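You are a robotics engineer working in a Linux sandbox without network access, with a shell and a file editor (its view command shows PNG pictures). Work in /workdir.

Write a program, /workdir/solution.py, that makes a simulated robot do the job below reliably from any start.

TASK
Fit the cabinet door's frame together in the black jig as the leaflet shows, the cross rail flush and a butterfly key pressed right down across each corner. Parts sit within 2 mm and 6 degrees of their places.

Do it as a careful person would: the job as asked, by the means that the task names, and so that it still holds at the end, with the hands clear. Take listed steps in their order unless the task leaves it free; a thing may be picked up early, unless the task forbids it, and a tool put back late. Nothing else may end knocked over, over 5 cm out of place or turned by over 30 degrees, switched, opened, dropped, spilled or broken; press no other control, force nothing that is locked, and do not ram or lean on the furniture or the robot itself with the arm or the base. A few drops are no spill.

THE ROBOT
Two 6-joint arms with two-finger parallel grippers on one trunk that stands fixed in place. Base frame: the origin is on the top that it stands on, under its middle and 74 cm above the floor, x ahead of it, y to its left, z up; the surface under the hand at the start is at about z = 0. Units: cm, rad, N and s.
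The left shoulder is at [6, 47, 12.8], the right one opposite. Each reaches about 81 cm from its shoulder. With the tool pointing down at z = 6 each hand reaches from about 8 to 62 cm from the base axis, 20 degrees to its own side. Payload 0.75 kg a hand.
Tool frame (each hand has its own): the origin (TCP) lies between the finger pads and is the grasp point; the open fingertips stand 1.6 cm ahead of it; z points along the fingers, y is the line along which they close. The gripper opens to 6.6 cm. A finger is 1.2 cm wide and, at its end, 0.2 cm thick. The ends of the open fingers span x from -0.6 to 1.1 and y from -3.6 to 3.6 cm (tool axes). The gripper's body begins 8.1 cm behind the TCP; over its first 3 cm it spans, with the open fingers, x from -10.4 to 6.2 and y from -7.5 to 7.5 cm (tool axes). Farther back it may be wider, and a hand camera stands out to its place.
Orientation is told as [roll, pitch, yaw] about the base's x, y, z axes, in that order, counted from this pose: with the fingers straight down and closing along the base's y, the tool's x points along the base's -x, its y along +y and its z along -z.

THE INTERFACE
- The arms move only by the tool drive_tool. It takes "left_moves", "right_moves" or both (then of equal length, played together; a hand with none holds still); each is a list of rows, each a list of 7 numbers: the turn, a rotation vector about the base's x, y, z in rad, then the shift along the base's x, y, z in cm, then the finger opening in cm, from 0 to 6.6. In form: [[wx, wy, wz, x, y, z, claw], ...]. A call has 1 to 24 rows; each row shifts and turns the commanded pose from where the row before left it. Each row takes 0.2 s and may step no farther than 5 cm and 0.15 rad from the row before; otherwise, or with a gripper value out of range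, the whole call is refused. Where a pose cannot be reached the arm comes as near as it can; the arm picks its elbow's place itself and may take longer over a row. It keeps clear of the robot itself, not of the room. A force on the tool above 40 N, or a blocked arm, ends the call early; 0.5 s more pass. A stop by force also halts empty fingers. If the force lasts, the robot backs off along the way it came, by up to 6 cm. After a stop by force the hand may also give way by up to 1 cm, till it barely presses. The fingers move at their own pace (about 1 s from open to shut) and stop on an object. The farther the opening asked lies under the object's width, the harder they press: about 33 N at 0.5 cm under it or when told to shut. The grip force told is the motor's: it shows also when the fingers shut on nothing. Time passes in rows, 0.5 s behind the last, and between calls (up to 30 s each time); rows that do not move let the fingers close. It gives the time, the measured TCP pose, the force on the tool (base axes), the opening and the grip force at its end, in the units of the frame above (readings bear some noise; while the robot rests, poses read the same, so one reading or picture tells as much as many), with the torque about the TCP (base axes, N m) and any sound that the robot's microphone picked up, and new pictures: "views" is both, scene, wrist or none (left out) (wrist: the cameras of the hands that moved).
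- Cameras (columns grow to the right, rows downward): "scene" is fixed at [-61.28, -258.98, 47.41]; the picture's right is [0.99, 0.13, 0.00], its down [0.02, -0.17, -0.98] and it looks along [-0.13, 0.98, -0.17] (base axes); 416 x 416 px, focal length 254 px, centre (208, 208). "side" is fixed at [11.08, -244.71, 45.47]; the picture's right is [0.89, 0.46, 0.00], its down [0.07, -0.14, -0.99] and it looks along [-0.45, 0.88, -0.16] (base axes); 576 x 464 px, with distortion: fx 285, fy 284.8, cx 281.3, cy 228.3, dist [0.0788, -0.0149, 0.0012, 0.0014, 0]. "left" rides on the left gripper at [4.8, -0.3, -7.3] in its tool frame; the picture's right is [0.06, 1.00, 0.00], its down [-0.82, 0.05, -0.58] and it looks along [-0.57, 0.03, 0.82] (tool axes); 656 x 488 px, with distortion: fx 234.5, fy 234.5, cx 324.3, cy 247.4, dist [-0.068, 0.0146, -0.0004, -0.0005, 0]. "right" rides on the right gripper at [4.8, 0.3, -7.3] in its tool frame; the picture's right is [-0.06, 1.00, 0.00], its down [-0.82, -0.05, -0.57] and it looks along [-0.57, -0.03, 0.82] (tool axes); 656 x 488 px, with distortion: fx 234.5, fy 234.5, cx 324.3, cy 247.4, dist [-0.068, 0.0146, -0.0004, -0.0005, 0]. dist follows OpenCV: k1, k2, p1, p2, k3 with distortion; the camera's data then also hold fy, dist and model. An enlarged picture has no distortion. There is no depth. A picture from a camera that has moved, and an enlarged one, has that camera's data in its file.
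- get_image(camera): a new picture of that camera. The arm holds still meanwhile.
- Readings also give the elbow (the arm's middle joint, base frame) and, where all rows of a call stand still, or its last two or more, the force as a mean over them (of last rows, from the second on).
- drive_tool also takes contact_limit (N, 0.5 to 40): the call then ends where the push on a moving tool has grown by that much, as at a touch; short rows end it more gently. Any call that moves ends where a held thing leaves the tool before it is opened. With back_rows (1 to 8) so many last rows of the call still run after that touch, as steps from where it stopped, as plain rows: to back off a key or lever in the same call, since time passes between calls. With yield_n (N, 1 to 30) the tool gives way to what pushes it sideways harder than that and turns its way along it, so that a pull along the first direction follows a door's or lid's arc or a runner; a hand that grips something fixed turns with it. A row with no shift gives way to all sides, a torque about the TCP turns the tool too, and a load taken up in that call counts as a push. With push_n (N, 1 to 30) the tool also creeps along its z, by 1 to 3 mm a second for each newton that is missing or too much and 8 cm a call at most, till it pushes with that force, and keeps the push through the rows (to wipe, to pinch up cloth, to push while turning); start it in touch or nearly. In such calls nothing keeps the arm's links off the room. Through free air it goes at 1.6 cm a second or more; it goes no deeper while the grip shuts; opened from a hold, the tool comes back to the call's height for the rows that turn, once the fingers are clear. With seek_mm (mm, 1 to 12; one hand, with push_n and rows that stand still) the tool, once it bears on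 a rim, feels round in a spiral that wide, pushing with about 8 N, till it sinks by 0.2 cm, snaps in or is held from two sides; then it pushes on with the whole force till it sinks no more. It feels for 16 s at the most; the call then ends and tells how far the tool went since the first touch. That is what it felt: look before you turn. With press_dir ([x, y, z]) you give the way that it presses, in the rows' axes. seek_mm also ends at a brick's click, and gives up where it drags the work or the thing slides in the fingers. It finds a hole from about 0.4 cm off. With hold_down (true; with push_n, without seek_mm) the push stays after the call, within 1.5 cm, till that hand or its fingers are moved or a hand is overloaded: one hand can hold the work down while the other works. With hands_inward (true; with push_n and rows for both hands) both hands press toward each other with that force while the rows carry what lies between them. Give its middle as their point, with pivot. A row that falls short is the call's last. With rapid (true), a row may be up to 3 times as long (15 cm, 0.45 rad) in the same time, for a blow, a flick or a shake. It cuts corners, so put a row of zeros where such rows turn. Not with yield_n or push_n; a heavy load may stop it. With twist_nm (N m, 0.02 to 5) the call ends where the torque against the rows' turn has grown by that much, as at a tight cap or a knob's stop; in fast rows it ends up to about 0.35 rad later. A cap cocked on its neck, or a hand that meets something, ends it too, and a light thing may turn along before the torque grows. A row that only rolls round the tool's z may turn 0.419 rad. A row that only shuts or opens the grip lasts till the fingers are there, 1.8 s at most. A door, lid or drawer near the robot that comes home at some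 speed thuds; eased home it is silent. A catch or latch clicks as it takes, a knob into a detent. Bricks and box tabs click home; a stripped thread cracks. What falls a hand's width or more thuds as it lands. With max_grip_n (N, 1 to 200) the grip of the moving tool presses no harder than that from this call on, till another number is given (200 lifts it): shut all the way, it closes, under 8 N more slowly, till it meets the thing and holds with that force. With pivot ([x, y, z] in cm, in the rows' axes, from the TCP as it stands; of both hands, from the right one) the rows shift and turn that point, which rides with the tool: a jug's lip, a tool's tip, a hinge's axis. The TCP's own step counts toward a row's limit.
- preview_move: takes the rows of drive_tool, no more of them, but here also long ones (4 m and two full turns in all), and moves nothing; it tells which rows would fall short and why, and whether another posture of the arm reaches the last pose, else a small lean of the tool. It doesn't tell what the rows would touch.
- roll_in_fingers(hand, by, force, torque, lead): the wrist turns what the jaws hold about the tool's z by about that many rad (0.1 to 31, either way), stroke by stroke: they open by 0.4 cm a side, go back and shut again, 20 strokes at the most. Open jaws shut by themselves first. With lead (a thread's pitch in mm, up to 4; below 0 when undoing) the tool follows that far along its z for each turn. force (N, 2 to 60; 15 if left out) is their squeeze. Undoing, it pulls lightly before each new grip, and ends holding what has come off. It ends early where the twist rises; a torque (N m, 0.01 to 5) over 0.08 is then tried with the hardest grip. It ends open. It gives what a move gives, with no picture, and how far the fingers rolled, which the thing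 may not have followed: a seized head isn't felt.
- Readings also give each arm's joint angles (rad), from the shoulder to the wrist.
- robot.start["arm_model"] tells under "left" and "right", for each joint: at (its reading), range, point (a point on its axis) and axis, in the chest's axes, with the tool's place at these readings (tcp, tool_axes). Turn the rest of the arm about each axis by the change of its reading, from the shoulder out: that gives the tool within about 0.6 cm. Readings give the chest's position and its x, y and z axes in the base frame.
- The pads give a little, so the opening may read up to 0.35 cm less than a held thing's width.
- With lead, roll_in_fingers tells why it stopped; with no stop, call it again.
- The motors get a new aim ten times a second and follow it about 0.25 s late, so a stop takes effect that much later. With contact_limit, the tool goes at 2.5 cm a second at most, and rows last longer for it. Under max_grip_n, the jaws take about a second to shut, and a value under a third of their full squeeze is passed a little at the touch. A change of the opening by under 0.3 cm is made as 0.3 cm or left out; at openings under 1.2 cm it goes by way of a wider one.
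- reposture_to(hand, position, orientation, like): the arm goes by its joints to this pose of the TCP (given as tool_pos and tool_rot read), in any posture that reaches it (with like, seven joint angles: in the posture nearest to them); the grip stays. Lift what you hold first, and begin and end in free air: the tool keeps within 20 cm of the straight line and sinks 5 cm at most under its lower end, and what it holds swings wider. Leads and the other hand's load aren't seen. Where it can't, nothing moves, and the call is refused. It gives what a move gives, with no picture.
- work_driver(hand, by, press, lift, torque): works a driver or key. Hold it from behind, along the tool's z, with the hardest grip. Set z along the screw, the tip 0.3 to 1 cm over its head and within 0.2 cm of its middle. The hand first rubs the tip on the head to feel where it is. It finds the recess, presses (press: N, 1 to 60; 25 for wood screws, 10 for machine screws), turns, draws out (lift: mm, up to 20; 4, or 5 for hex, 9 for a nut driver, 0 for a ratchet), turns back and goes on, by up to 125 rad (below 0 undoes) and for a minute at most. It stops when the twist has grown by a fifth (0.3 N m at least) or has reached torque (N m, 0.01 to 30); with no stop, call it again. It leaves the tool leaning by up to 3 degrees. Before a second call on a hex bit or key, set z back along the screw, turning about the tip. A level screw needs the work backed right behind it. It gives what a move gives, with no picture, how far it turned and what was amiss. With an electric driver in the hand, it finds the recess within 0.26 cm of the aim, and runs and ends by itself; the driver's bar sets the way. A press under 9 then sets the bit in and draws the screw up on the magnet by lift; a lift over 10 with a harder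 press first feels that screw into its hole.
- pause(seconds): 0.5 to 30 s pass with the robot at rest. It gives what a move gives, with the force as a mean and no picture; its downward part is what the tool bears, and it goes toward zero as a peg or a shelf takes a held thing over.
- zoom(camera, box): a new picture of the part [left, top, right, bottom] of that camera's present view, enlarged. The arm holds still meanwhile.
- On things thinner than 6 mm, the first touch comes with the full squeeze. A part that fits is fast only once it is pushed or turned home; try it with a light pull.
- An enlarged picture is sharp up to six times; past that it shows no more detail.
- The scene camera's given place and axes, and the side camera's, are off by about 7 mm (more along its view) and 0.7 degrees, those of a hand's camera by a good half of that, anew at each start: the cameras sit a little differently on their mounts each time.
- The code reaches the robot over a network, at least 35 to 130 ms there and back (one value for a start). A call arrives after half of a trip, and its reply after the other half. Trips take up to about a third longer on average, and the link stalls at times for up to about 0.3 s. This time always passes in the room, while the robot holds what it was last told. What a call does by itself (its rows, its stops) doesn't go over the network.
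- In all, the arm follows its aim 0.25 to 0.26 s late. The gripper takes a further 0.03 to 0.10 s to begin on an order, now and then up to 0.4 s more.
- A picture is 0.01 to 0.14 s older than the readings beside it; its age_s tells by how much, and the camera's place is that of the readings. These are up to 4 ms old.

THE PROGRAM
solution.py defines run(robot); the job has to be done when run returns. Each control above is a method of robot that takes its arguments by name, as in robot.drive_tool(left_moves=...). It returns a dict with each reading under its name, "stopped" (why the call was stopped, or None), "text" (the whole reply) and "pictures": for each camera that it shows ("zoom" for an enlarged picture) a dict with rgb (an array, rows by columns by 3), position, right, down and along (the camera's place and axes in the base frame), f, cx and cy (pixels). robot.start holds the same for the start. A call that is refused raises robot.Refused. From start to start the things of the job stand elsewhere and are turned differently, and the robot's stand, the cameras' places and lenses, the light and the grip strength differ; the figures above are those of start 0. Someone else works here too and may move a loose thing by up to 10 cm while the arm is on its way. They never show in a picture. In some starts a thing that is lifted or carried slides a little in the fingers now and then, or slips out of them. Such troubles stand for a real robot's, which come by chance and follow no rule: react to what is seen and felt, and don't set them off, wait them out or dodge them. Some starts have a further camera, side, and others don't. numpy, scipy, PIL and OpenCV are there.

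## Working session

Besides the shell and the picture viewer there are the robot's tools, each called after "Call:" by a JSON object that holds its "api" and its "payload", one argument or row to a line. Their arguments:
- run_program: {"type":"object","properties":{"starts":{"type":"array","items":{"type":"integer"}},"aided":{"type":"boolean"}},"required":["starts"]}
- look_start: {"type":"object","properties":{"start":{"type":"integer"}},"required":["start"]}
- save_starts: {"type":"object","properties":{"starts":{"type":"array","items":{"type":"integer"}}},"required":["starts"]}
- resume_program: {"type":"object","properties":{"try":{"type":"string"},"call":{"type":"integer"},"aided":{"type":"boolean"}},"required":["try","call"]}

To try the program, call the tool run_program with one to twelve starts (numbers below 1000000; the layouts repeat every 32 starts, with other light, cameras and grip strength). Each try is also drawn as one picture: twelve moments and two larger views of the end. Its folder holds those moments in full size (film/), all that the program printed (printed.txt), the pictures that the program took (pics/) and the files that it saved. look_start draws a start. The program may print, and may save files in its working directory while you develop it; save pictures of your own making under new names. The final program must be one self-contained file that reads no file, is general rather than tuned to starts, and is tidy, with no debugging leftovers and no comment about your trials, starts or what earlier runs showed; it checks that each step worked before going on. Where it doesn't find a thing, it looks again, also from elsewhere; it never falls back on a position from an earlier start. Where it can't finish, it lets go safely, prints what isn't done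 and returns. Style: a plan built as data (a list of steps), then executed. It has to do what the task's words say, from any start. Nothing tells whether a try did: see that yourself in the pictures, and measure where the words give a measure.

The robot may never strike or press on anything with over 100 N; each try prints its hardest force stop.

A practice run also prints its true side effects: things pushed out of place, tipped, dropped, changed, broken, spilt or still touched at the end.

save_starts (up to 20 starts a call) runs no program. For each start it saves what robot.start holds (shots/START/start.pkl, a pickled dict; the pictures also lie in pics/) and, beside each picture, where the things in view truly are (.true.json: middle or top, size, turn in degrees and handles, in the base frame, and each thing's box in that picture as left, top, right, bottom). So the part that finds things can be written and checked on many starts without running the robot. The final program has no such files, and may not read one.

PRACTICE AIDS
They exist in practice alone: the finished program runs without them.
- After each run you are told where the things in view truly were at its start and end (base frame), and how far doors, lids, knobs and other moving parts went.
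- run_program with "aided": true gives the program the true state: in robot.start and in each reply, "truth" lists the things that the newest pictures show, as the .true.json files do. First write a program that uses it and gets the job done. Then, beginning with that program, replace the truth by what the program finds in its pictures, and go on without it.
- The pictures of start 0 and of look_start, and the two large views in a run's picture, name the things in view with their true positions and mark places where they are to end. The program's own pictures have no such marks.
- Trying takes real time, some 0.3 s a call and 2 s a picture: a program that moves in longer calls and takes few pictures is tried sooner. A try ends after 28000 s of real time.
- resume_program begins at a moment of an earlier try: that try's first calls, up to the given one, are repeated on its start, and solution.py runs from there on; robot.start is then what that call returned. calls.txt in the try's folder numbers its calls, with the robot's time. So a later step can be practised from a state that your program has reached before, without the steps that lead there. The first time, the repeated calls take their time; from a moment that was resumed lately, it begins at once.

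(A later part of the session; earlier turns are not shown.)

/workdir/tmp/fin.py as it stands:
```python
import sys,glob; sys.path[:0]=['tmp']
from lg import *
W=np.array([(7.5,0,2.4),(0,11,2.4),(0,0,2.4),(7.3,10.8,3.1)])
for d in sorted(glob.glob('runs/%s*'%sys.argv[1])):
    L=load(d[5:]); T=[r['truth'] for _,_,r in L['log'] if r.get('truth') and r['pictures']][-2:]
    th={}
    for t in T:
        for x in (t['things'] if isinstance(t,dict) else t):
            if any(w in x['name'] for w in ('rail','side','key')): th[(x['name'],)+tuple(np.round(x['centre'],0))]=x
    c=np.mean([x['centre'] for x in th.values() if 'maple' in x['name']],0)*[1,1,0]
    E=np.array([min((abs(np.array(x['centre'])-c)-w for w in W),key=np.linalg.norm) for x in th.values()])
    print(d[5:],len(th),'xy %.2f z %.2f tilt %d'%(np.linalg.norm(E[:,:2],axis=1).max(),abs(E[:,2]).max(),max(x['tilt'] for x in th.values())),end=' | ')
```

View /workdir/tmp/a.png

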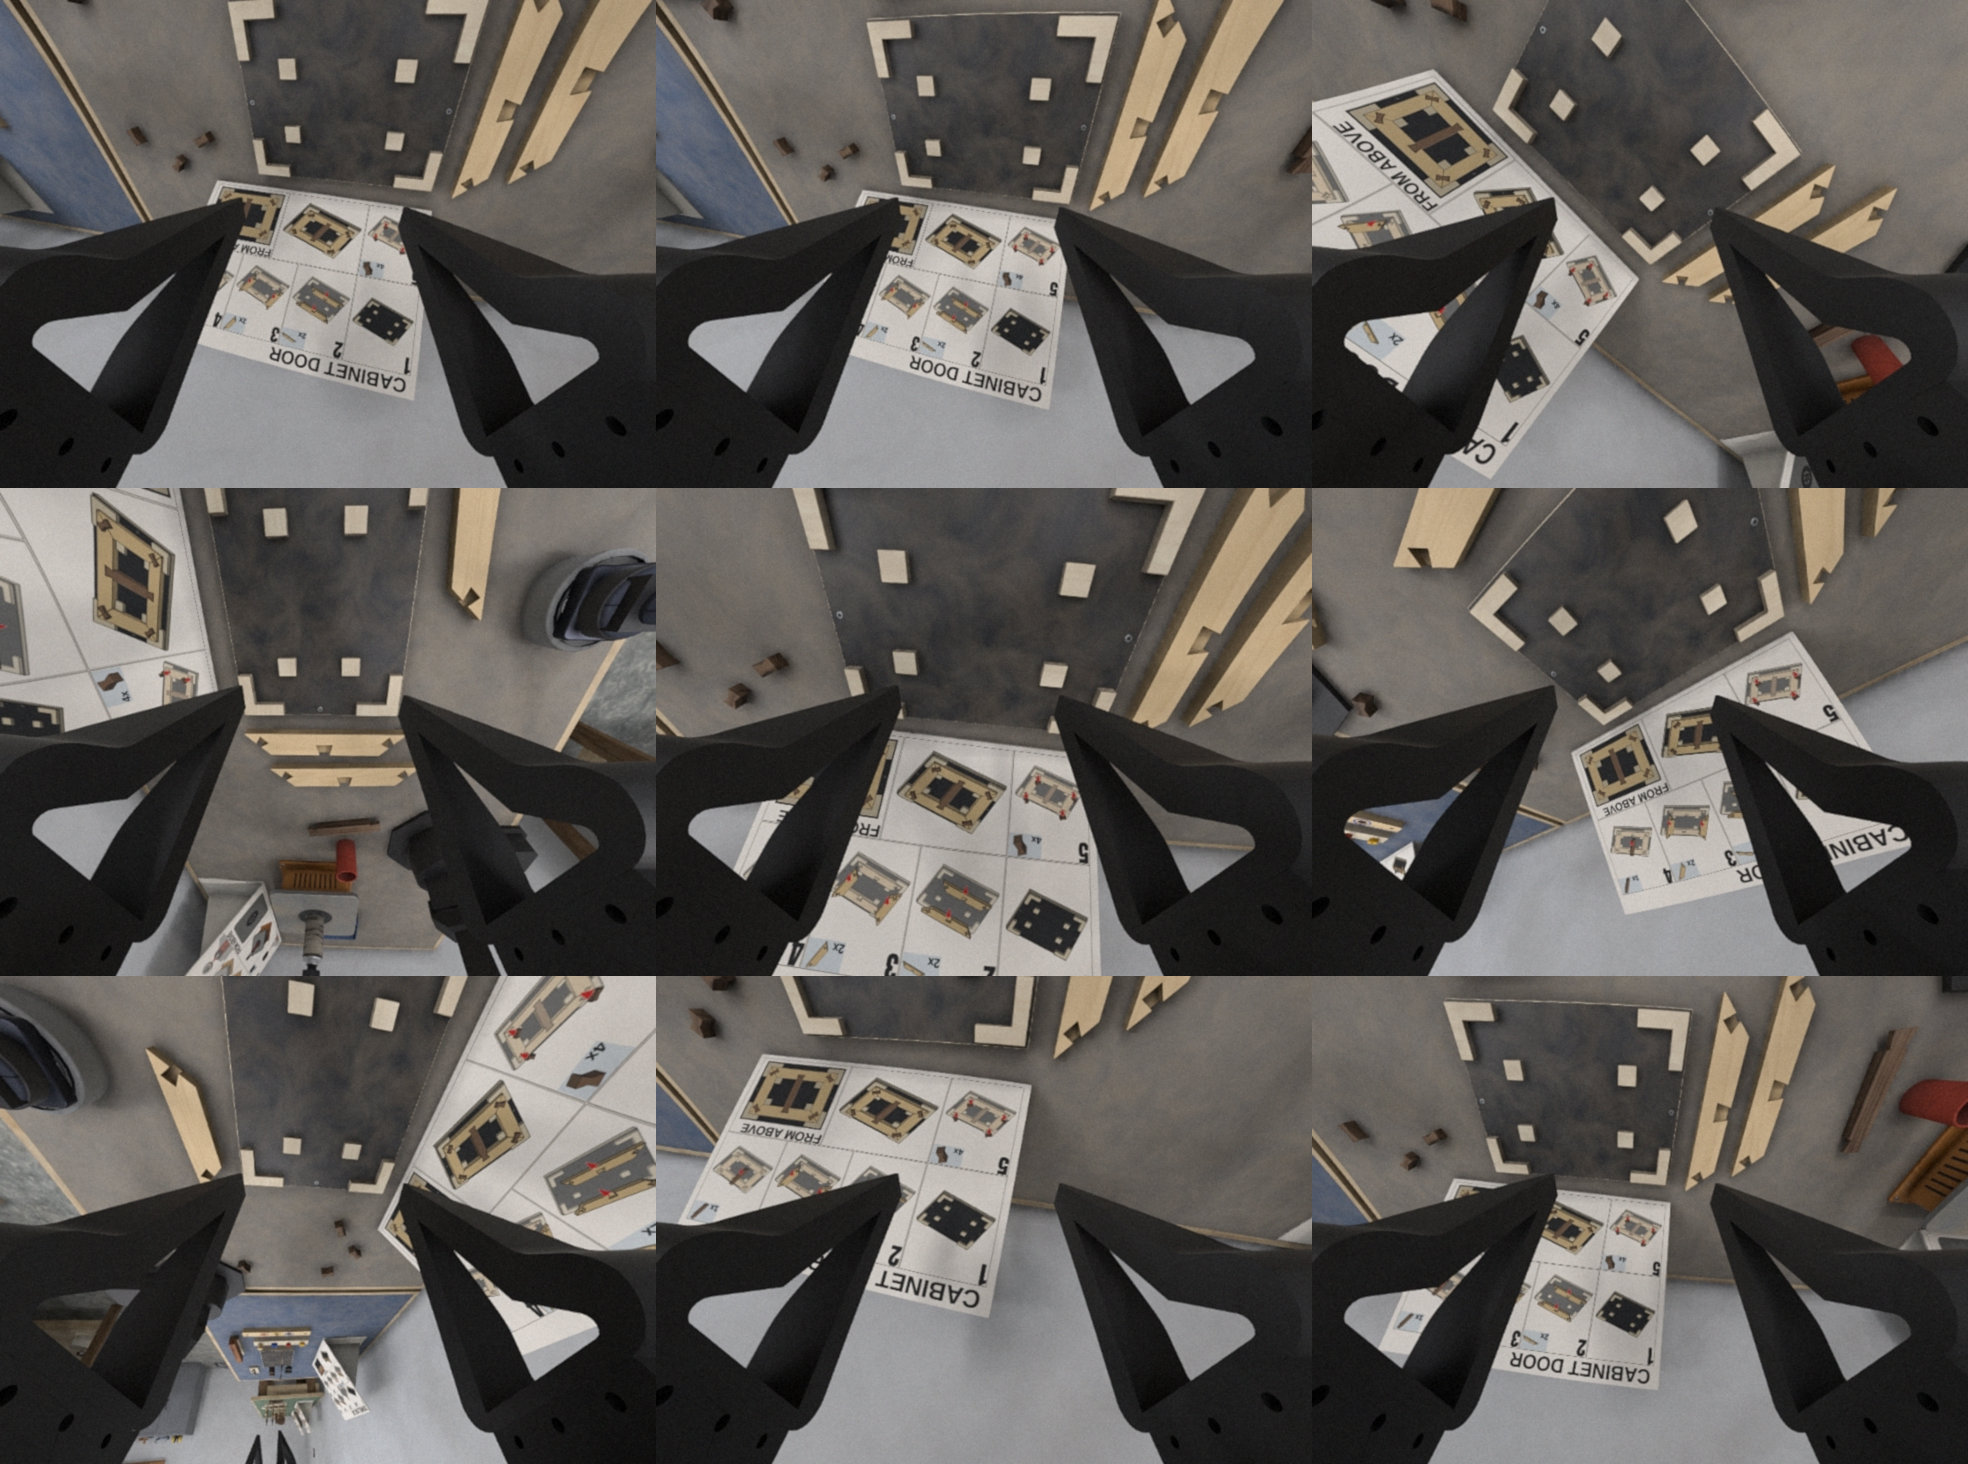

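Call:
{"api": "run_program", "payload": {
  "starts": [179,180,181,182,183,184,185,186,187,188,189,190],
  "aided": true
}}

```text
start 179: the program ran to its end; ended at 1230 s after 811 calls; force stops 0; side effects: none; picture: runs/065_start179/film.png
truly, at the start (base frame, cm): long maple rail middle [36.5, 10.2, 0.9], turned -9.0 degrees; long maple rail middle [53.4, 21.1, 0.9], turned 179.0 degrees; short maple side middle [16.2, -22.9, 0.9], turned 101.0 degrees; short maple side middle [39.9, -33.2, 0.9], turned -33.0 degrees; walnut cross rail middle [25.5, 28.1, 0.9], turned 3.0 degrees; walnut butterfly key middle [23.8, -42.2, 1.0], turned -91.0 degrees; walnut butterfly key middle [34.1, -56.8, 1.0], turned 129.0 degrees; walnut butterfly key middle [52.8, -37.7, 1.0], turned 7.0 degrees; cabinet door leaflet middle [62.4, -10.0, 13.3], turned -90.0 degrees; new sanding sleeve middle [31.0, 38.5, 3.8], turned -90.0 degrees
truly, at the end (base frame, cm): long maple rail middle [43.5, -10.0, 2.4], turned 90.0 degrees; long maple rail middle [28.5, -10.0, 2.4], turned -90.0 degrees; short maple side middle [36.0, -21.0, 2.4], turned 0.0 degrees; short maple side middle [36.0, 1.0, 2.4], turned -180.0 degrees; walnut cross rail middle [36.0, -10.0, 2.4], turned 0.0 degrees; walnut butterfly key middle [43.3, -20.8, 3.1], turned -135.0 degrees; walnut butterfly key middle [28.7, -20.8, 3.1], turned -45.0 degrees; walnut butterfly key middle [43.3, 0.8, 3.1], turned -45.0 degrees; walnut butterfly key middle [28.7, 0.7, 3.1], turned -135.0 degrees; spindle knob middle [38.0, 56.0, 18.7], turned -90.0 degrees; clamping washer middle [38.0, 56.0, 17.0], turned -90.0 degrees; worn sanding sleeve middle [38.0, 56.0, 12.4], turned -90.0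 degrees; cabinet door leaflet middle [62.4, -10.0, 13.3], turned -90.0 degrees; blue scrap tray middle [34.0, 78.5, 1.8], turned -90.0 degrees; new sanding sleeve middle [31.0, 38.5, 3.8], turned -90.0 degrees
  [3] TEXT ['left hand out of reach, approached as far as the arm can: row 1 (row 1: the arm is stretched; short by 0.8 cm and 0.017 rad)']
[3] Setback in 'free the hands': the left arm was stopped (None)
[76] survey llsscbbbb tall 3 cal [6, 6]
l14/0 l8/1 l10/0 l12/1 s14/0 s25/1 c9/0 c16/5 ?c ?c ?c [445] Setback in 'fit the cross rail': the cross rail is not in its place
[493] survey cbbbb tall 2 cal [6, 22]
c13/1 b8/0 b8/0 [652] Setback in 'fit the far right key': the butterfly key is no longer where it was
[694] survey bb tall 1 cal [6, 28]
b10/1 b11/1 The frame is fitted together.
calls 810 real 879 s, cpu 94 s

start 180: the program ran to its end; ended at 1003 s after 677 calls; force stops 0; side effects: none; picture: runs/065_start180/film.png
truly, at the start (base frame, cm): long maple rail middle [30.2, 7.6, 0.9], turned 4.0 degrees; long maple rail middle [37.5, 16.7, 0.9], turned -1.0 degrees; short maple side middle [22.8, -61.6, 0.9], turned -159.0 degrees; short maple side middle [23.3, -38.0, 0.9], turned 136.0 degrees; walnut cross rail middle [45.0, 26.4, 0.9], turned 22.0 degrees; walnut butterfly key middle [24.7, -50.2, 1.0], turned -115.0 degrees; walnut butterfly key middle [45.9, -43.6, 1.0], turned 102.0 degrees; walnut butterfly key middle [52.2, -52.9, 1.0], turned -114.0 degrees; walnut butterfly key middle [46.9, -48.8, 1.0], turned 27.0 degrees; spindle knob middle [38.0, 51.0, 18.7], turned -90.0 degrees; clamping washer middle [38.0, 51.0, 17.0], turned -90.0 degrees; worn sanding sleeve middle [38.0, 51.0, 12.4], turned -90.0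 degrees; new sanding sleeve middle [31.0, 33.5, 3.8], turned -90.0 degrees; blue scrap tray middle [34.0, 73.5, 1.8], turned -90.0 degrees; sanding machine leaflet middle [62.3, 72.5, 13.3], turned -90.0 degrees; cabinet door leaflet middle [59.9, -19.0, 13.3], turned -90.0 degrees
truly, at the end (base frame, cm): long maple rail middle [43.5, -15.1, 2.4], turned 90.0 degrees; long maple rail middle [28.5, -15.0, 2.4], turned -90.0 degrees; short maple side middle [36.0, -4.0, 2.4], turned -180.0 degrees; short maple side middle [36.0, -26.0, 2.4], turned 0.0 degrees; walnut cross rail middle [36.0, -15.0, 2.4], turned 0.0 degrees; walnut butterfly key middle [28.7, -4.2, 3.1], turned -134.0 degrees; walnut butterfly key middle [28.7, -25.8, 3.1], turned 135.0 degrees; walnut butterfly key middle [43.3, -25.8, 3.1], turned -136.0 degrees; walnut butterfly key middle [43.3, -4.2, 3.1], turned -46.0 degrees; worn sanding sleeve middle [38.0, 51.0, 12.4], turned -90.0 degrees; cabinet door leaflet middle [59.9, -19.0, 13.3], turned -90.0 degrees; blue scrap tray middle [34.0, 73.5, 1.8], turned -90.0 degrees; new sanding sleeve middle [31.0, 33.5, 3.8], turned -90.0 degrees; sanding machine leaflet middle [62.3, 72.5, 13.3], turned -90.0 degrees
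[74] survey llsscbbbb tall 2 cal [6, 6]
l7/0 [125] Setback in 'fit the far rail': the right arm was stopped (stopped in row 6 (right hand): the held thing left t
[175] survey llsscbbbb tall 2 cal [6, 8]
l9/0 l10/0 l11/0 s13/0 s13/0 c9/0 c14/0 b7/0 b9/0 b9/0 b10/1 The frame is fitted together.
calls 677 real 758 s, cpu 99 s

start 181: the program ran to its end; ended at 957 s after 649 calls; force stops 0; side effects: none; picture: runs/065_start181/film.png
truly, at the start (base frame, cm): long maple rail middle [28.1, 21.1, 0.9], turned -6.0 degrees; long maple rail middle [31.5, 29.5, 0.9], turned 0.0 degrees; short maple side middle [51.8, -34.0, 0.9], turned 69.0 degrees; short maple side middle [29.7, -28.4, 0.9], turned -169.0 degrees; walnut cross rail middle [22.9, 37.5, 0.9], turned -155.0 degrees; walnut butterfly key middle [21.4, -40.3, 1.0], turned -52.0 degrees; walnut butterfly key middle [17.0, -32.1, 1.0], turned -49.0 degrees; walnut butterfly key middle [32.7, -37.5, 1.0], turned -100.0 degrees; walnut butterfly key middle [43.5, -34.5, 1.0], turned 177.0 degrees; cabinet door leaflet middle [57.4, 0.0, 13.3], turned -90.0 degrees
truly, at the end (base frame, cm): long maple rail middle [38.5, 0.0, 2.4], turned 90.0 degrees; long maple rail middle [23.5, 0.0, 2.4], turned -90.0 degrees; short maple side middle [31.0, -11.0, 2.4], turned 0.0 degrees; short maple side middle [31.1, 11.0, 2.4], turned 180.0 degrees; walnut cross rail middle [31.0, -0.1, 2.4], turned 180.0 degrees; walnut butterfly key middle [38.3, -10.9, 3.1], turned 44.0 degrees; walnut butterfly key middle [23.7, -10.8, 3.1], turned -45.0 degrees; walnut butterfly key middle [38.4, 10.8, 3.1], turned 135.0 degrees; walnut butterfly key middle [23.7, 10.8, 3.1], turned -136.0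 degrees; spindle knob middle [33.0, 66.0, 18.7], turned -90.0 degrees; clamping washer middle [33.0, 66.0, 17.0], turned -90.0 degrees; worn sanding sleeve middle [33.0, 66.0, 12.4], turned -90.0 degrees; new sanding sleeve middle [26.0, 48.5, 3.8], turned -90.0 degrees; cabinet door leaflet middle [57.4, 0.0, 13.3], turned -90.0 degrees; sanding machine leaflet middle [57.4, 87.5, 13.3], turned -90.0 degrees
[71] survey llsscbbbb tall 2 cal [6, 6]
l12/1 l18/2 s10/0 s14/0 s15/3 c15/4 b10/0 b10/2 b12/0 b11/3 b10/1 b9/0 The frame is fitted together.
calls 649 real 672 s, cpu 51 s

start 182: the program ran to its end; ended at 786 s after 518 calls; force stops 0; side effects: none; picture: runs/065_start182/film.png
truly, at the start (base frame, cm): long maple rail middle [17.2, 15.9, 0.9], turned 8.0 degrees; long maple rail middle [25.9, 23.8, 0.9], turned -2.0 degrees; short maple side middle [26.4, -50.0, 0.9], turned 179.0 degrees; short maple side middle [6.1, -21.5, 0.9], turned 133.0 degrees; walnut cross rail middle [38.8, 36.4, 0.9], turned 146.0 degrees; walnut butterfly key middle [27.3, -27.9, 1.0], turned -128.0 degrees; walnut butterfly key middle [25.2, -35.9, 1.0], turned -121.0 degrees; walnut butterfly key middle [41.6, -36.6, 1.0], turned 11.0 degrees; walnut butterfly key middle [33.3, -29.0, 1.0], turned -9.0 degrees; spindle knob middle [28.0, 61.0, 18.7], turned -90.0 degrees; clamping washer middle [28.0, 61.0, 17.0], turned -90.0 degrees; worn sanding sleeve middle [28.0, 61.0, 12.4], turned -90.0 degrees; new sanding sleeve middle [21.0, 43.5, 3.8], turned -90.0 degrees; sanding machine leaflet middle [52.4, 82.5, 13.3], turned -90.0 degrees; cabinet door leaflet middle [51.3, -4.1, 13.3], turned -89.0 degrees
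truly, at the end (base frame, cm): long maple rail middle [33.5, -5.0, 2.4], turned 90.0 degrees; long maple rail middle [18.5, -5.0, 2.4], turned -90.0 degrees; short maple side middle [26.1, -16.0, 2.4], turned 0.0 degrees; short maple side middle [26.0, 6.0, 2.4], turned -180.0 degrees; walnut cross rail middle [26.0, -5.0, 2.4], turned 0.0 degrees; walnut butterfly key middle [18.7, 5.8, 3.1], turned -135.0 degrees; walnut butterfly key middle [33.4, -15.8, 3.1], turned -135.0 degrees; walnut butterfly key middle [33.3, 5.8, 3.1], turned 135.0 degrees; walnut butterfly key middle [18.8, -15.8, 3.1], turned -44.0 degrees; spindle knob middle [28.0, 61.0, 18.7], turned -90.0 degrees; worn sanding sleeve middle [28.0, 61.0, 12.4], turned -90.0 degrees; cabinet door leaflet middle [51.3, -4.1, 13.3], turned -89.0 degrees; blue scrap tray middle [24.0, 83.5, 1.8], turned -90.0 degrees; new sanding sleeve middle [21.0, 43.5, 3.8], turned -90.0 degrees; sanding machine leaflet middle [52.4, 82.5, 13.3], turned -90.0 degrees
[71] survey llsscbbbb tall 2 cal [6, 6]
l6/0 l9/0 s14/0 s25/1 c10/0 b6/0 b8/0 b10/1 b11/2 The frame is fitted together.
calls 518 real 569 s, cpu 43 s

start 183: the program ran to its end; ended at 1030 s after 679 calls; force stops 0; side effects: none; picture: runs/065_start183/film.png
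truly, at the start (base frame, cm): long maple rail middle [30.6, 21.0, 0.9], turned -1.0 degrees; long maple rail middle [31.5, 29.5, 0.9], turned 0.0 degrees; short maple side middle [52.1, -33.1, 0.9], turned 88.0 degrees; short maple side middle [19.9, -27.3, 0.9], turned 45.0 degrees; walnut cross rail middle [33.9, 44.7, 0.9], turned -107.0 degrees; walnut butterfly key middle [28.1, -41.6, 1.0], turned -41.0 degrees; walnut butterfly key middle [40.9, -28.3, 1.0], turned -59.0 degrees; walnut butterfly key middle [37.9, -39.7, 1.0], turned 18.0 degrees; cabinet door leaflet middle [56.7, 1.5, 13.3], turned -89.0 degrees
truly, at the end (base frame, cm): long maple rail middle [38.5, 0.0, 2.4], turned 90.0 degrees; long maple rail middle [23.5, 0.1, 2.4], turned -90.0 degrees; short maple side middle [31.1, -11.0, 2.4], turned 0.0 degrees; short maple side middle [31.0, 11.0, 2.4], turned -180.0 degrees; walnut cross rail middle [31.0, 0.1, 2.4], turned 180.0 degrees; walnut butterfly key middle [23.7, -10.7, 3.1], turned -45.0 degrees; walnut butterfly key middle [38.3, 10.8, 3.1], turned 135.0 degrees; walnut butterfly key middle [38.3, -10.8, 3.1], turned 45.0 degrees; walnut butterfly key middle [23.7, 10.9, 3.1], turned -135.0 degrees; worn sanding sleeve middle [33.0, 66.0, 12.4], turned -90.0 degrees; new sanding sleeve middle [26.0, 48.5, 3.8], turned -90.0 degrees; cabinet door leaflet middle [56.7, 1.5, 13.3], turned -89.0 degrees; blue scrap tray middle [29.0, 88.5, 1.8], turned -90.0 degrees; sanding machine leaflet middle [57.3, 87.5, 13.3], turned -90.0 degrees
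[71] survey llsscbbbb tall 2 cal [6, 6]
l9/0 l10/0 s9/0 s13/1 s28/1 c17/3 b10/0 b9/1 b10/0 b8/1 b8/1 b9/0 b10/1 The frame is fitted together.
calls 679 real 789 s, cpu 100 s

start 184: the program ran to its end; ended at 925 s after 624 calls; force stops 0; side effects: none; picture: runs/065_start184/film.png
truly, at the start (base frame, cm): long maple rail middle [26.1, 21.7, 0.9], turned 8.0 degrees; long maple rail middle [45.0, 31.4, 0.9], turned 169.0 degrees; short maple side middle [57.5, -38.0, 0.9], turned 62.0 degrees; short maple side middle [26.4, -22.4, 0.9], turned -172.0 degrees; walnut cross rail middle [44.3, 41.4, 0.9], turned -167.0 degrees; walnut butterfly key middle [23.2, -31.3, 1.0], turned -87.0 degrees; walnut butterfly key middle [26.2, -46.7, 1.0], turned 36.0 degrees; walnut butterfly key middle [29.6, -31.3, 1.0], turned 84.0 degrees; walnut butterfly key middle [46.9, -31.6, 1.0], turned -116.0 degrees; cabinet door leaflet middle [61.9, 0.7, 13.3], turned -91.0 degrees; new sanding sleeve middle [31.0, 48.5, 3.8], turned -90.0 degrees
truly, at the end (base frame, cm): long maple rail middle [43.5, 0.0, 2.4], turned 90.0 degrees; long maple rail middle [28.5, 0.0, 2.4], turned -90.0 degrees; short maple side middle [35.9, -11.0, 2.4], turned 0.0 degrees; short maple side middle [36.0, 11.0, 2.4], turned -180.0 degrees; walnut cross rail middle [36.0, 0.0, 2.4], turned 0.0 degrees; walnut butterfly key middle [28.7, 10.8, 3.1], turned -135.0 degrees; walnut butterfly key middle [43.2, -10.9, 3.1], turned 44.0 degrees; walnut butterfly key middle [43.3, 10.8, 3.1], turned -46.0 degrees; walnut butterfly key middle [28.7, -10.8, 3.1], turned 134.0 degrees; worn sanding sleeve middle [38.0, 66.0, 12.4], turned -90.0 degrees; new sanding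 sleeve middle [31.0, 48.5, 3.8], turned -90.0 degrees; cabinet door leaflet middle [61.9, 0.7, 13.3], turned -91.0 degrees; blue scrap tray middle [34.0, 88.5, 1.8], turned -90.0 degrees
[71] survey llsscbbbb tall 2 cal [6, 6]
l10/2 l8/0 s8/0 s13/0 s17/0 c13/1 b10/0 b8/1 b11/0 b10/1 b11/1 b9/0 The frame is fitted together.
calls 624 real 639 s, cpu 51 s

start 185: the program ran to its end; ended at 1062 s after 706 calls; force stops 0; side effects: none; picture: runs/065_start185/film.png
truly, at the start (base frame, cm): long maple rail middle [35.5, 18.1, 0.9], turned 3.0 degrees; long maple rail middle [35.4, 25.2, 0.9], turned -1.0 degrees; short maple side middle [13.6, -28.1, 0.9], turned 155.0 degrees; short maple side middle [43.0, -44.5, 0.9], turned -92.0 degrees; walnut cross rail middle [38.0, 36.3, 0.9], turned -3.0 degrees; walnut butterfly key middle [26.0, -40.6, 1.0], turned 168.0 degrees; walnut butterfly key middle [36.0, -32.2, 1.0], turned 166.0 degrees; walnut butterfly key middle [30.0, -36.2, 1.0], turned -59.0 degrees; walnut butterfly key middle [53.1, -32.8, 1.0], turned 47.0 degrees; cabinet door leaflet middle [62.1, -1.3, 13.3], turned -92.0 degrees; new sanding sleeve middle [31.0, 43.5, 3.8], turned -90.0 degrees
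truly, at the end (base frame, cm): long maple rail middle [28.5, -5.1, 2.4], turned -90.0 degrees; long maple rail middle [43.5, -4.9, 2.4], turned 90.0 degrees; short maple side middle [36.0, -16.0, 2.4], turned 0.0 degrees; short maple side middle [36.0, 6.0, 2.4], turned -180.0 degrees; walnut cross rail middle [36.0, -5.0, 2.4], turned -179.0 degrees; walnut butterfly key middle [43.3, 5.9, 3.1], turned 135.0 degrees; walnut butterfly key middle [43.3, -15.8, 3.1], turned 47.0 degrees; walnut butterfly key middle [28.7, 5.8, 3.1], turned -133.0 degrees; walnut butterfly key middle [28.7, -15.9, 3.1], turned -44.0 degrees; worn sanding sleeve middle [38.0, 61.0, 12.4], turned -90.0 degrees; cabinet door leaflet middle [62.1, -1.3, 13.3], turned -92.0 degrees; blue scrap tray middle [34.0, 83.5, 1.8], turned -90.0 degrees; new sanding sleeve middle [31.0, 43.5, 3.8], turned -90.0 degrees
[71] survey llsscbbbb tall 2 cal [6, 6]
l11/0 l8/0 l7/0 s11/0 s14/2 s12/1 c9/0 [348] Setback in 'fit the cross rail': the cross rail is no longer where it was
[391] survey cbbbb tall 2 cal [10, 10]
c11/0 b13/0 b9/1 b7/1 b9/0 b10/0 The frame is fitted together.
calls 706 real 714 s, cpu 62 s

start 186: the program ran to its end; ended at 991 s after 678 calls; force stops 0; side effects: none; picture: runs/065_start186/film.png
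truly, at the start (base frame, cm): long maple rail middle [31.6, 20.5, 0.9], turned -7.0 degrees; long maple rail middle [36.5, 28.6, 0.9], turned 3.0 degrees; short maple side middle [23.1, -26.3, 0.9], turned -24.0 degrees; short maple side middle [34.2, -45.9, 0.9], turned -162.0 degrees; walnut cross rail middle [40.8, 40.4, 0.9], turned -71.0 degrees; walnut butterfly key middle [35.5, -32.0, 1.0], turned -69.0 degrees; walnut butterfly key middle [41.3, -26.1, 1.0], turned 28.0 degrees; walnut butterfly key middle [47.8, -29.8, 1.0], turned 94.0 degrees; cabinet door leaflet middle [57.2, -3.5, 13.3], turned -90.0 degrees; new sanding sleeve middle [26.0, 48.5, 3.8], turned -90.0 degrees
truly, at the end (base frame, cm): long maple rail middle [38.5, 0.0, 2.4], turned 90.0 degrees; long maple rail middle [23.5, 0.0, 2.4], turned -90.0 degrees; short maple side middle [31.0, 11.0, 2.4], turned -180.0 degrees; short maple side middle [31.0, -11.0, 2.4], turned 0.0 degrees; walnut cross rail middle [31.1, 0.0, 2.4], turned 0.0 degrees; walnut butterfly key middle [23.7, -10.8, 3.1], turned 135.0 degrees; walnut butterfly key middle [23.7, 10.8, 3.1], turned -134.0 degrees; walnut butterfly key middle [38.3, 10.9, 3.1], turned -45.0 degrees; walnut butterfly key middle [38.3, -10.8, 3.1], turned -135.0 degrees; spindle knob middle [33.0, 66.0, 18.7], turned -90.0 degrees; worn sanding sleeve middle [33.0, 66.0, 12.4], turned -90.0 degrees; new sanding sleeve middle [26.0, 48.5, 3.8], turned -90.0 degrees; cabinet door leaflet middle [57.2, -3.5, 13.3], turned -90.0 degrees; blue scrap tray middle [29.0, 88.5, 1.8], turned -90.0 degrees; sanding machine leaflet middle [57.3, 87.5, 13.3], turned -90.0 degrees
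[72] survey llsscbbbb tall 2 cal [6, 6]
l9/1 l16/1 s9/0 s12/1 s15/2 c11/1 b11/0 b10/0 b10/0 b11/2 b9/0 b10/0 b9/1 The frame is fitted together.
calls 678 real 758 s, cpu 100 s

start 187: the program ran to its end; ended at 1226 s after 789 calls; force stops 0; side effects: none; picture: runs/065_start187/film.png
truly, at the start (base frame, cm): long maple rail middle [24.9, 18.7, 0.9], turned 2.0 degrees; long maple rail middle [30.1, 28.2, 0.9], turned 1.0 degrees; short maple side middle [16.1, 3.3, 0.9], turned -82.0 degrees; short maple side middle [20.9, -18.3, 0.9], turned -19.0 degrees; walnut cross rail middle [51.8, 37.1, 0.9], turned 15.0 degrees; walnut butterfly key middle [25.2, -28.3, 1.0], turned -1.0 degrees; walnut butterfly key middle [39.1, -32.9, 1.0], turned 111.0 degrees; cabinet door leaflet middle [61.2, -1.8, 13.3], turned -89.0 degrees; new sanding sleeve middle [31.0, 48.5, 3.8], turned -90.0 degrees
truly, at the end (base frame, cm): long maple rail middle [28.5, 0.0, 2.4], turned -90.0 degrees; long maple rail middle [43.5, -0.1, 2.4], turned 90.0 degrees; short maple side middle [36.0, 11.0, 2.4], turned 180.0 degrees; short maple side middle [35.9, -11.0, 2.4], turned 0.0 degrees; walnut cross rail middle [36.0, 0.0, 2.4], turned -1.0 degrees; walnut butterfly key middle [28.7, -10.8, 3.1], turned -47.0 degrees; walnut butterfly key middle [43.3, 10.8, 3.1], turned -47.0 degrees; walnut butterfly key middle [43.2, -10.9, 3.1], turned -137.0 degrees; walnut butterfly key middle [28.7, 10.8, 3.1], turned -135.0 degrees; spindle knob middle [38.0, 66.0, 18.7], turned -90.0 degrees; clamping washer middle [38.0, 66.0, 17.0], turned -90.0 degrees; worn sanding sleeve middle [38.0, 66.0, 12.4], turned -90.0 degrees; new sanding sleeve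 middle [31.0, 48.5, 3.8], turned -90.0 degrees; cabinet door leaflet middle [61.2, -1.8, 13.3], turned -89.0 degrees; blue scrap tray middle [34.0, 88.5, 1.8], turned -90.0 degrees
[72] survey llsscbbbb tall 2 cal [6, 6]
l17/6 ?l ?l ?l [129] Setback in 'fit the far rail': the far rail is not in its place
[175] survey llsscbbbb tall 2 cal [12, 8]
l8/0 l10/0 s14/1 s12/0 c13/3 b10/0 b10/1 b13/0 b11/0 b20/12! b20/12! b25/12! b10/4 b11/1 The frame is fitted together.
calls 789 real 882 s, cpu 84 s

start 188: the program ran to its end; ended at 1098 s after 708 calls; force stops 0; side effects: none; picture: runs/065_start188/film.png
truly, at the start (base frame, cm): long maple rail middle [35.7, 21.0, 0.9], turned -10.0 degrees; long maple rail middle [38.3, 31.1, 0.9], turned -2.0 degrees; short maple side middle [21.0, -19.8, 0.9], turned 16.0 degrees; short maple side middle [40.2, -28.7, 0.9], turned -179.0 degrees; walnut cross rail middle [46.7, 45.0, 0.9], turned 94.0 degrees; walnut butterfly key middle [17.7, -36.2, 1.0], turned -114.0 degrees; walnut butterfly key middle [23.9, -35.4, 1.0], turned 176.0 degrees; walnut butterfly key middle [37.9, -47.4, 1.0], turned 50.0 degrees; cabinet door leaflet middle [61.8, -1.7, 13.3], turned -92.0 degrees; new sanding sleeve middle [31.0, 48.5, 3.8], turned -90.0 degrees
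truly, at the end (base frame, cm): long maple rail middle [43.5, 0.0, 2.4], turned 90.0 degrees; long maple rail middle [28.5, 0.0, 2.4], turned -90.0 degrees; short maple side middle [35.9, 11.0, 2.4], turned -180.0 degrees; short maple side middle [35.9, -11.0, 2.4], turned 0.0 degrees; walnut cross rail middle [36.0, 0.0, 2.4], turned 0.0 degrees; walnut butterfly key middle [43.2, -10.9, 3.1], turned 45.0 degrees; walnut butterfly key middle [28.7, -10.8, 3.1], turned -46.0 degrees; walnut butterfly key middle [28.7, 10.8, 3.1], turned -135.0 degrees; walnut butterfly key middle [43.3, 10.8, 3.1], turned -44.0 degrees; spindle knob middle [38.0, 66.0, 18.7], turned -90.0 degrees; clamping washer middle [38.0, 66.0, 17.0], turned -90.0 degrees; worn sanding sleeve middle [38.0, 66.0, 12.4], turned -90.0 degrees; new sanding sleeve middle [31.0, 48.5, 3.8], turned -90.0 degrees; cabinet door leaflet middle [61.8, -1.7, 13.3], turned -92.0 degrees; blue scrap tray middle [34.0, 88.5, 1.8], turned -90.0 degrees
[72] survey llsscbbbb tall 2 cal [6, 6]
l13/0 l8/0 s9/0 s13/0 s14/1 c10/0 [338] Setback in 'fit the far left key': the butterfly key is no longer where it was
[381] survey bbbb tall 2 cal [14, 8]
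b10/0 b7/1 b9/0 b8/0 b9/0 b11/2 b9/1 The frame is fitted together.
calls 708 real 807 s, cpu 110 s

start 189: the program ran to its end; ended at 918 s after 643 calls; force stops 0; side effects: none; picture: runs/065_start189/film.png
truly, at the start (base frame, cm): long maple rail middle [27.6, 21.5, 0.9], turned -11.0 degrees; long maple rail middle [29.4, 33.6, 0.9], turned -1.0 degrees; short maple side middle [27.2, -20.7, 0.9], turned 12.0 degrees; short maple side middle [32.6, -31.3, 0.9], turned -3.0 degrees; walnut cross rail middle [38.3, 42.8, 0.9], turned 28.0 degrees; walnut butterfly key middle [24.6, -43.5, 1.0], turned -35.0 degrees; walnut butterfly key middle [23.3, -37.2, 1.0], turned -66.0 degrees; walnut butterfly key middle [39.9, -39.5, 1.0], turned 53.0 degrees; cabinet door leaflet middle [56.2, 9.0, 13.3], turned -91.0 degrees; new sanding sleeve middle [26.0, 48.5, 3.8], turned -90.0 degrees
truly, at the end (base frame, cm): long maple rail middle [23.5, 0.1, 2.4], turned -90.0 degrees; long maple rail middle [38.5, 0.0, 2.4], turned 90.0 degrees; short maple side middle [31.0, 11.0, 2.4], turned -180.0 degrees; short maple side middle [30.9, -11.0, 2.4], turned 0.0 degrees; walnut cross rail middle [31.0, 0.1, 2.4], turned 0.0 degrees; walnut butterfly key middle [38.2, -10.8, 3.1], turned -136.0 degrees; walnut butterfly key middle [23.7, 10.9, 3.1], turned -135.0 degrees; walnut butterfly key middle [23.7, -10.7, 3.1], turned 133.0 degrees; walnut butterfly key middle [38.3, 10.9, 3.1], turned -45.0 degrees; spindle knob middle [33.0, 66.0, 18.7], turned -90.0 degrees; clamping washer middle [33.0, 66.0, 17.0], turned -90.0 degrees; worn sanding sleeve middle [33.0, 66.0, 12.4], turned -90.0 degrees; new sanding sleeve middle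 [26.0, 48.5, 3.8], turned -90.0 degrees; cabinet door leaflet middle [56.2, 9.0, 13.3], turned -91.0 degrees; blue scrap tray middle [29.0, 88.5, 1.8], turned -90.0 degrees; sanding machine leaflet middle [57.3, 87.5, 13.3], turned -90.0 degrees
[71] survey llsscbbbb tall 2 cal [6, 6]
l9/1 l9/0 s9/0 s18/0 s20/2 c15/3 b11/0 b11/0 b9/0 b9/0 b11/0 b10/1 The frame is fitted together.
calls 643 real 658 s, cpu 53 s

start 190: the program ran to its end; ended at 1067 s after 702 calls; force stops 0; side effects: none; picture: runs/065_start190/film.png
truly, at the start (base frame, cm): long maple rail middle [31.2, 14.3, 0.9], turned 4.0 degrees; long maple rail middle [32.8, 23.0, 0.9], turned -178.0 degrees; short maple side middle [10.8, -14.3, 0.9], turned 11.0 degrees; short maple side middle [38.2, -37.0, 0.9], turned -173.0 degrees; walnut cross rail middle [44.8, 30.6, 0.9], turned -165.0 degrees; walnut butterfly key middle [25.1, -38.8, 1.0], turned -119.0 degrees; walnut butterfly key middle [38.8, -50.8, 1.0], turned 75.0 degrees; cabinet door leaflet middle [61.8, -2.1, 13.3], turned -92.0 degrees; new sanding sleeve middle [31.0, 43.5, 3.8], turned -90.0 degrees
truly, at the end (base frame, cm): long maple rail middle [43.5, -5.0, 2.4], turned 90.0 degrees; long maple rail middle [28.5, -5.1, 2.4], turned -90.0 degrees; short maple side middle [36.0, 6.0, 2.4], turned -180.0 degrees; short maple side middle [36.0, -16.0, 2.4], turned 0.0 degrees; walnut cross rail middle [36.0, -5.0, 2.4], turned 0.0 degrees; walnut butterfly key middle [28.7, -15.9, 3.1], turned 135.0 degrees; walnut butterfly key middle [43.3, 5.9, 3.1], turned -45.0 degrees; walnut butterfly key middle [43.3, -15.8, 3.1], turned -135.0 degrees; walnut butterfly key middle [28.7, 5.8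, 3.1], turned -135.0 degrees; spindle knob middle [38.0, 61.0, 18.7], turned -90.0 degrees; clamping washer middle [38.0, 61.0, 17.0], turned -90.0 degrees; worn sanding sleeve middle [38.0, 61.0, 12.4], turned -90.0 degrees; cabinet door leaflet middle [61.8, -2.1, 13.3], turned -92.0 degrees; new sanding sleeve middle [31.0, 43.5, 3.8], turned -90.0 degrees; blue scrap tray middle [34.0, 83.5, 1.8], turned -90.0 degrees
[71] survey llsscbbbb tall 2 cal [6, 6]
l7/0 l9/0 s10/0 s15/0 s13/1 c11/0 c10/0 b10/0 b9/0 b7/1 [507] Setback in 'fit the far right key': the butterfly key is no longer where it was
[550] survey bb tall 2 cal [14, 12]
b11/2 b10/0 b8/1 The frame is fitted together.
calls 702 real 806 s, cpu 127 s
```

```bash
cd /workdir && ls && wc -l src/*.py && python tmp/fin.py 065 && ls runs | tail -15
```

```text
build.sh
dev
long.txt
pics
runs
shots
solution.py
src
start0
tmp
  304 src/a_geometry.py
  187 src/b_finding.py
  161 src/b_vision.py
  331 src/c_arm.py
  346 src/d_job.py
  118 src/debug.py
  334 src/e_fitting.py
   52 src/f_plan.py
 1833 total
065_start179 9 xy 0.10 z 0.00 tilt 0 | 065_start180 9 xy 0.07 z 0.00 tilt 0 | 065_start181 9 xy 0.10 z 0.00 tilt 0 | 065_start182 9 xy 0.08 z 0.00 tilt 0 | 065_start183 9 xy 0.08 z 0.00 tilt 0 | 065_start184 9 xy 0.12 z 0.00 tilt 0 | 065_start185 9 xy 0.10 z 0.00 tilt 0 | 065_start186 9 xy 0.10 z 0.00 tilt 0 | 065_start187 9 xy 0.11 z 0.00 tilt 0 | 065_start188 9 xy 0.11 z 0.00 tilt 0 | 065_start189 9 xy 0.08 z 0.00 tilt 0 | 065_start190 9 xy 0.12 z 0.00 tilt 0 | 064_start176
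064_start177
064_start178
065_start179
065_start180
065_start181
065_start182
065_start183
065_start184
065_start185
065_start186
065_start187
065_start188
065_start189
065_start190
```

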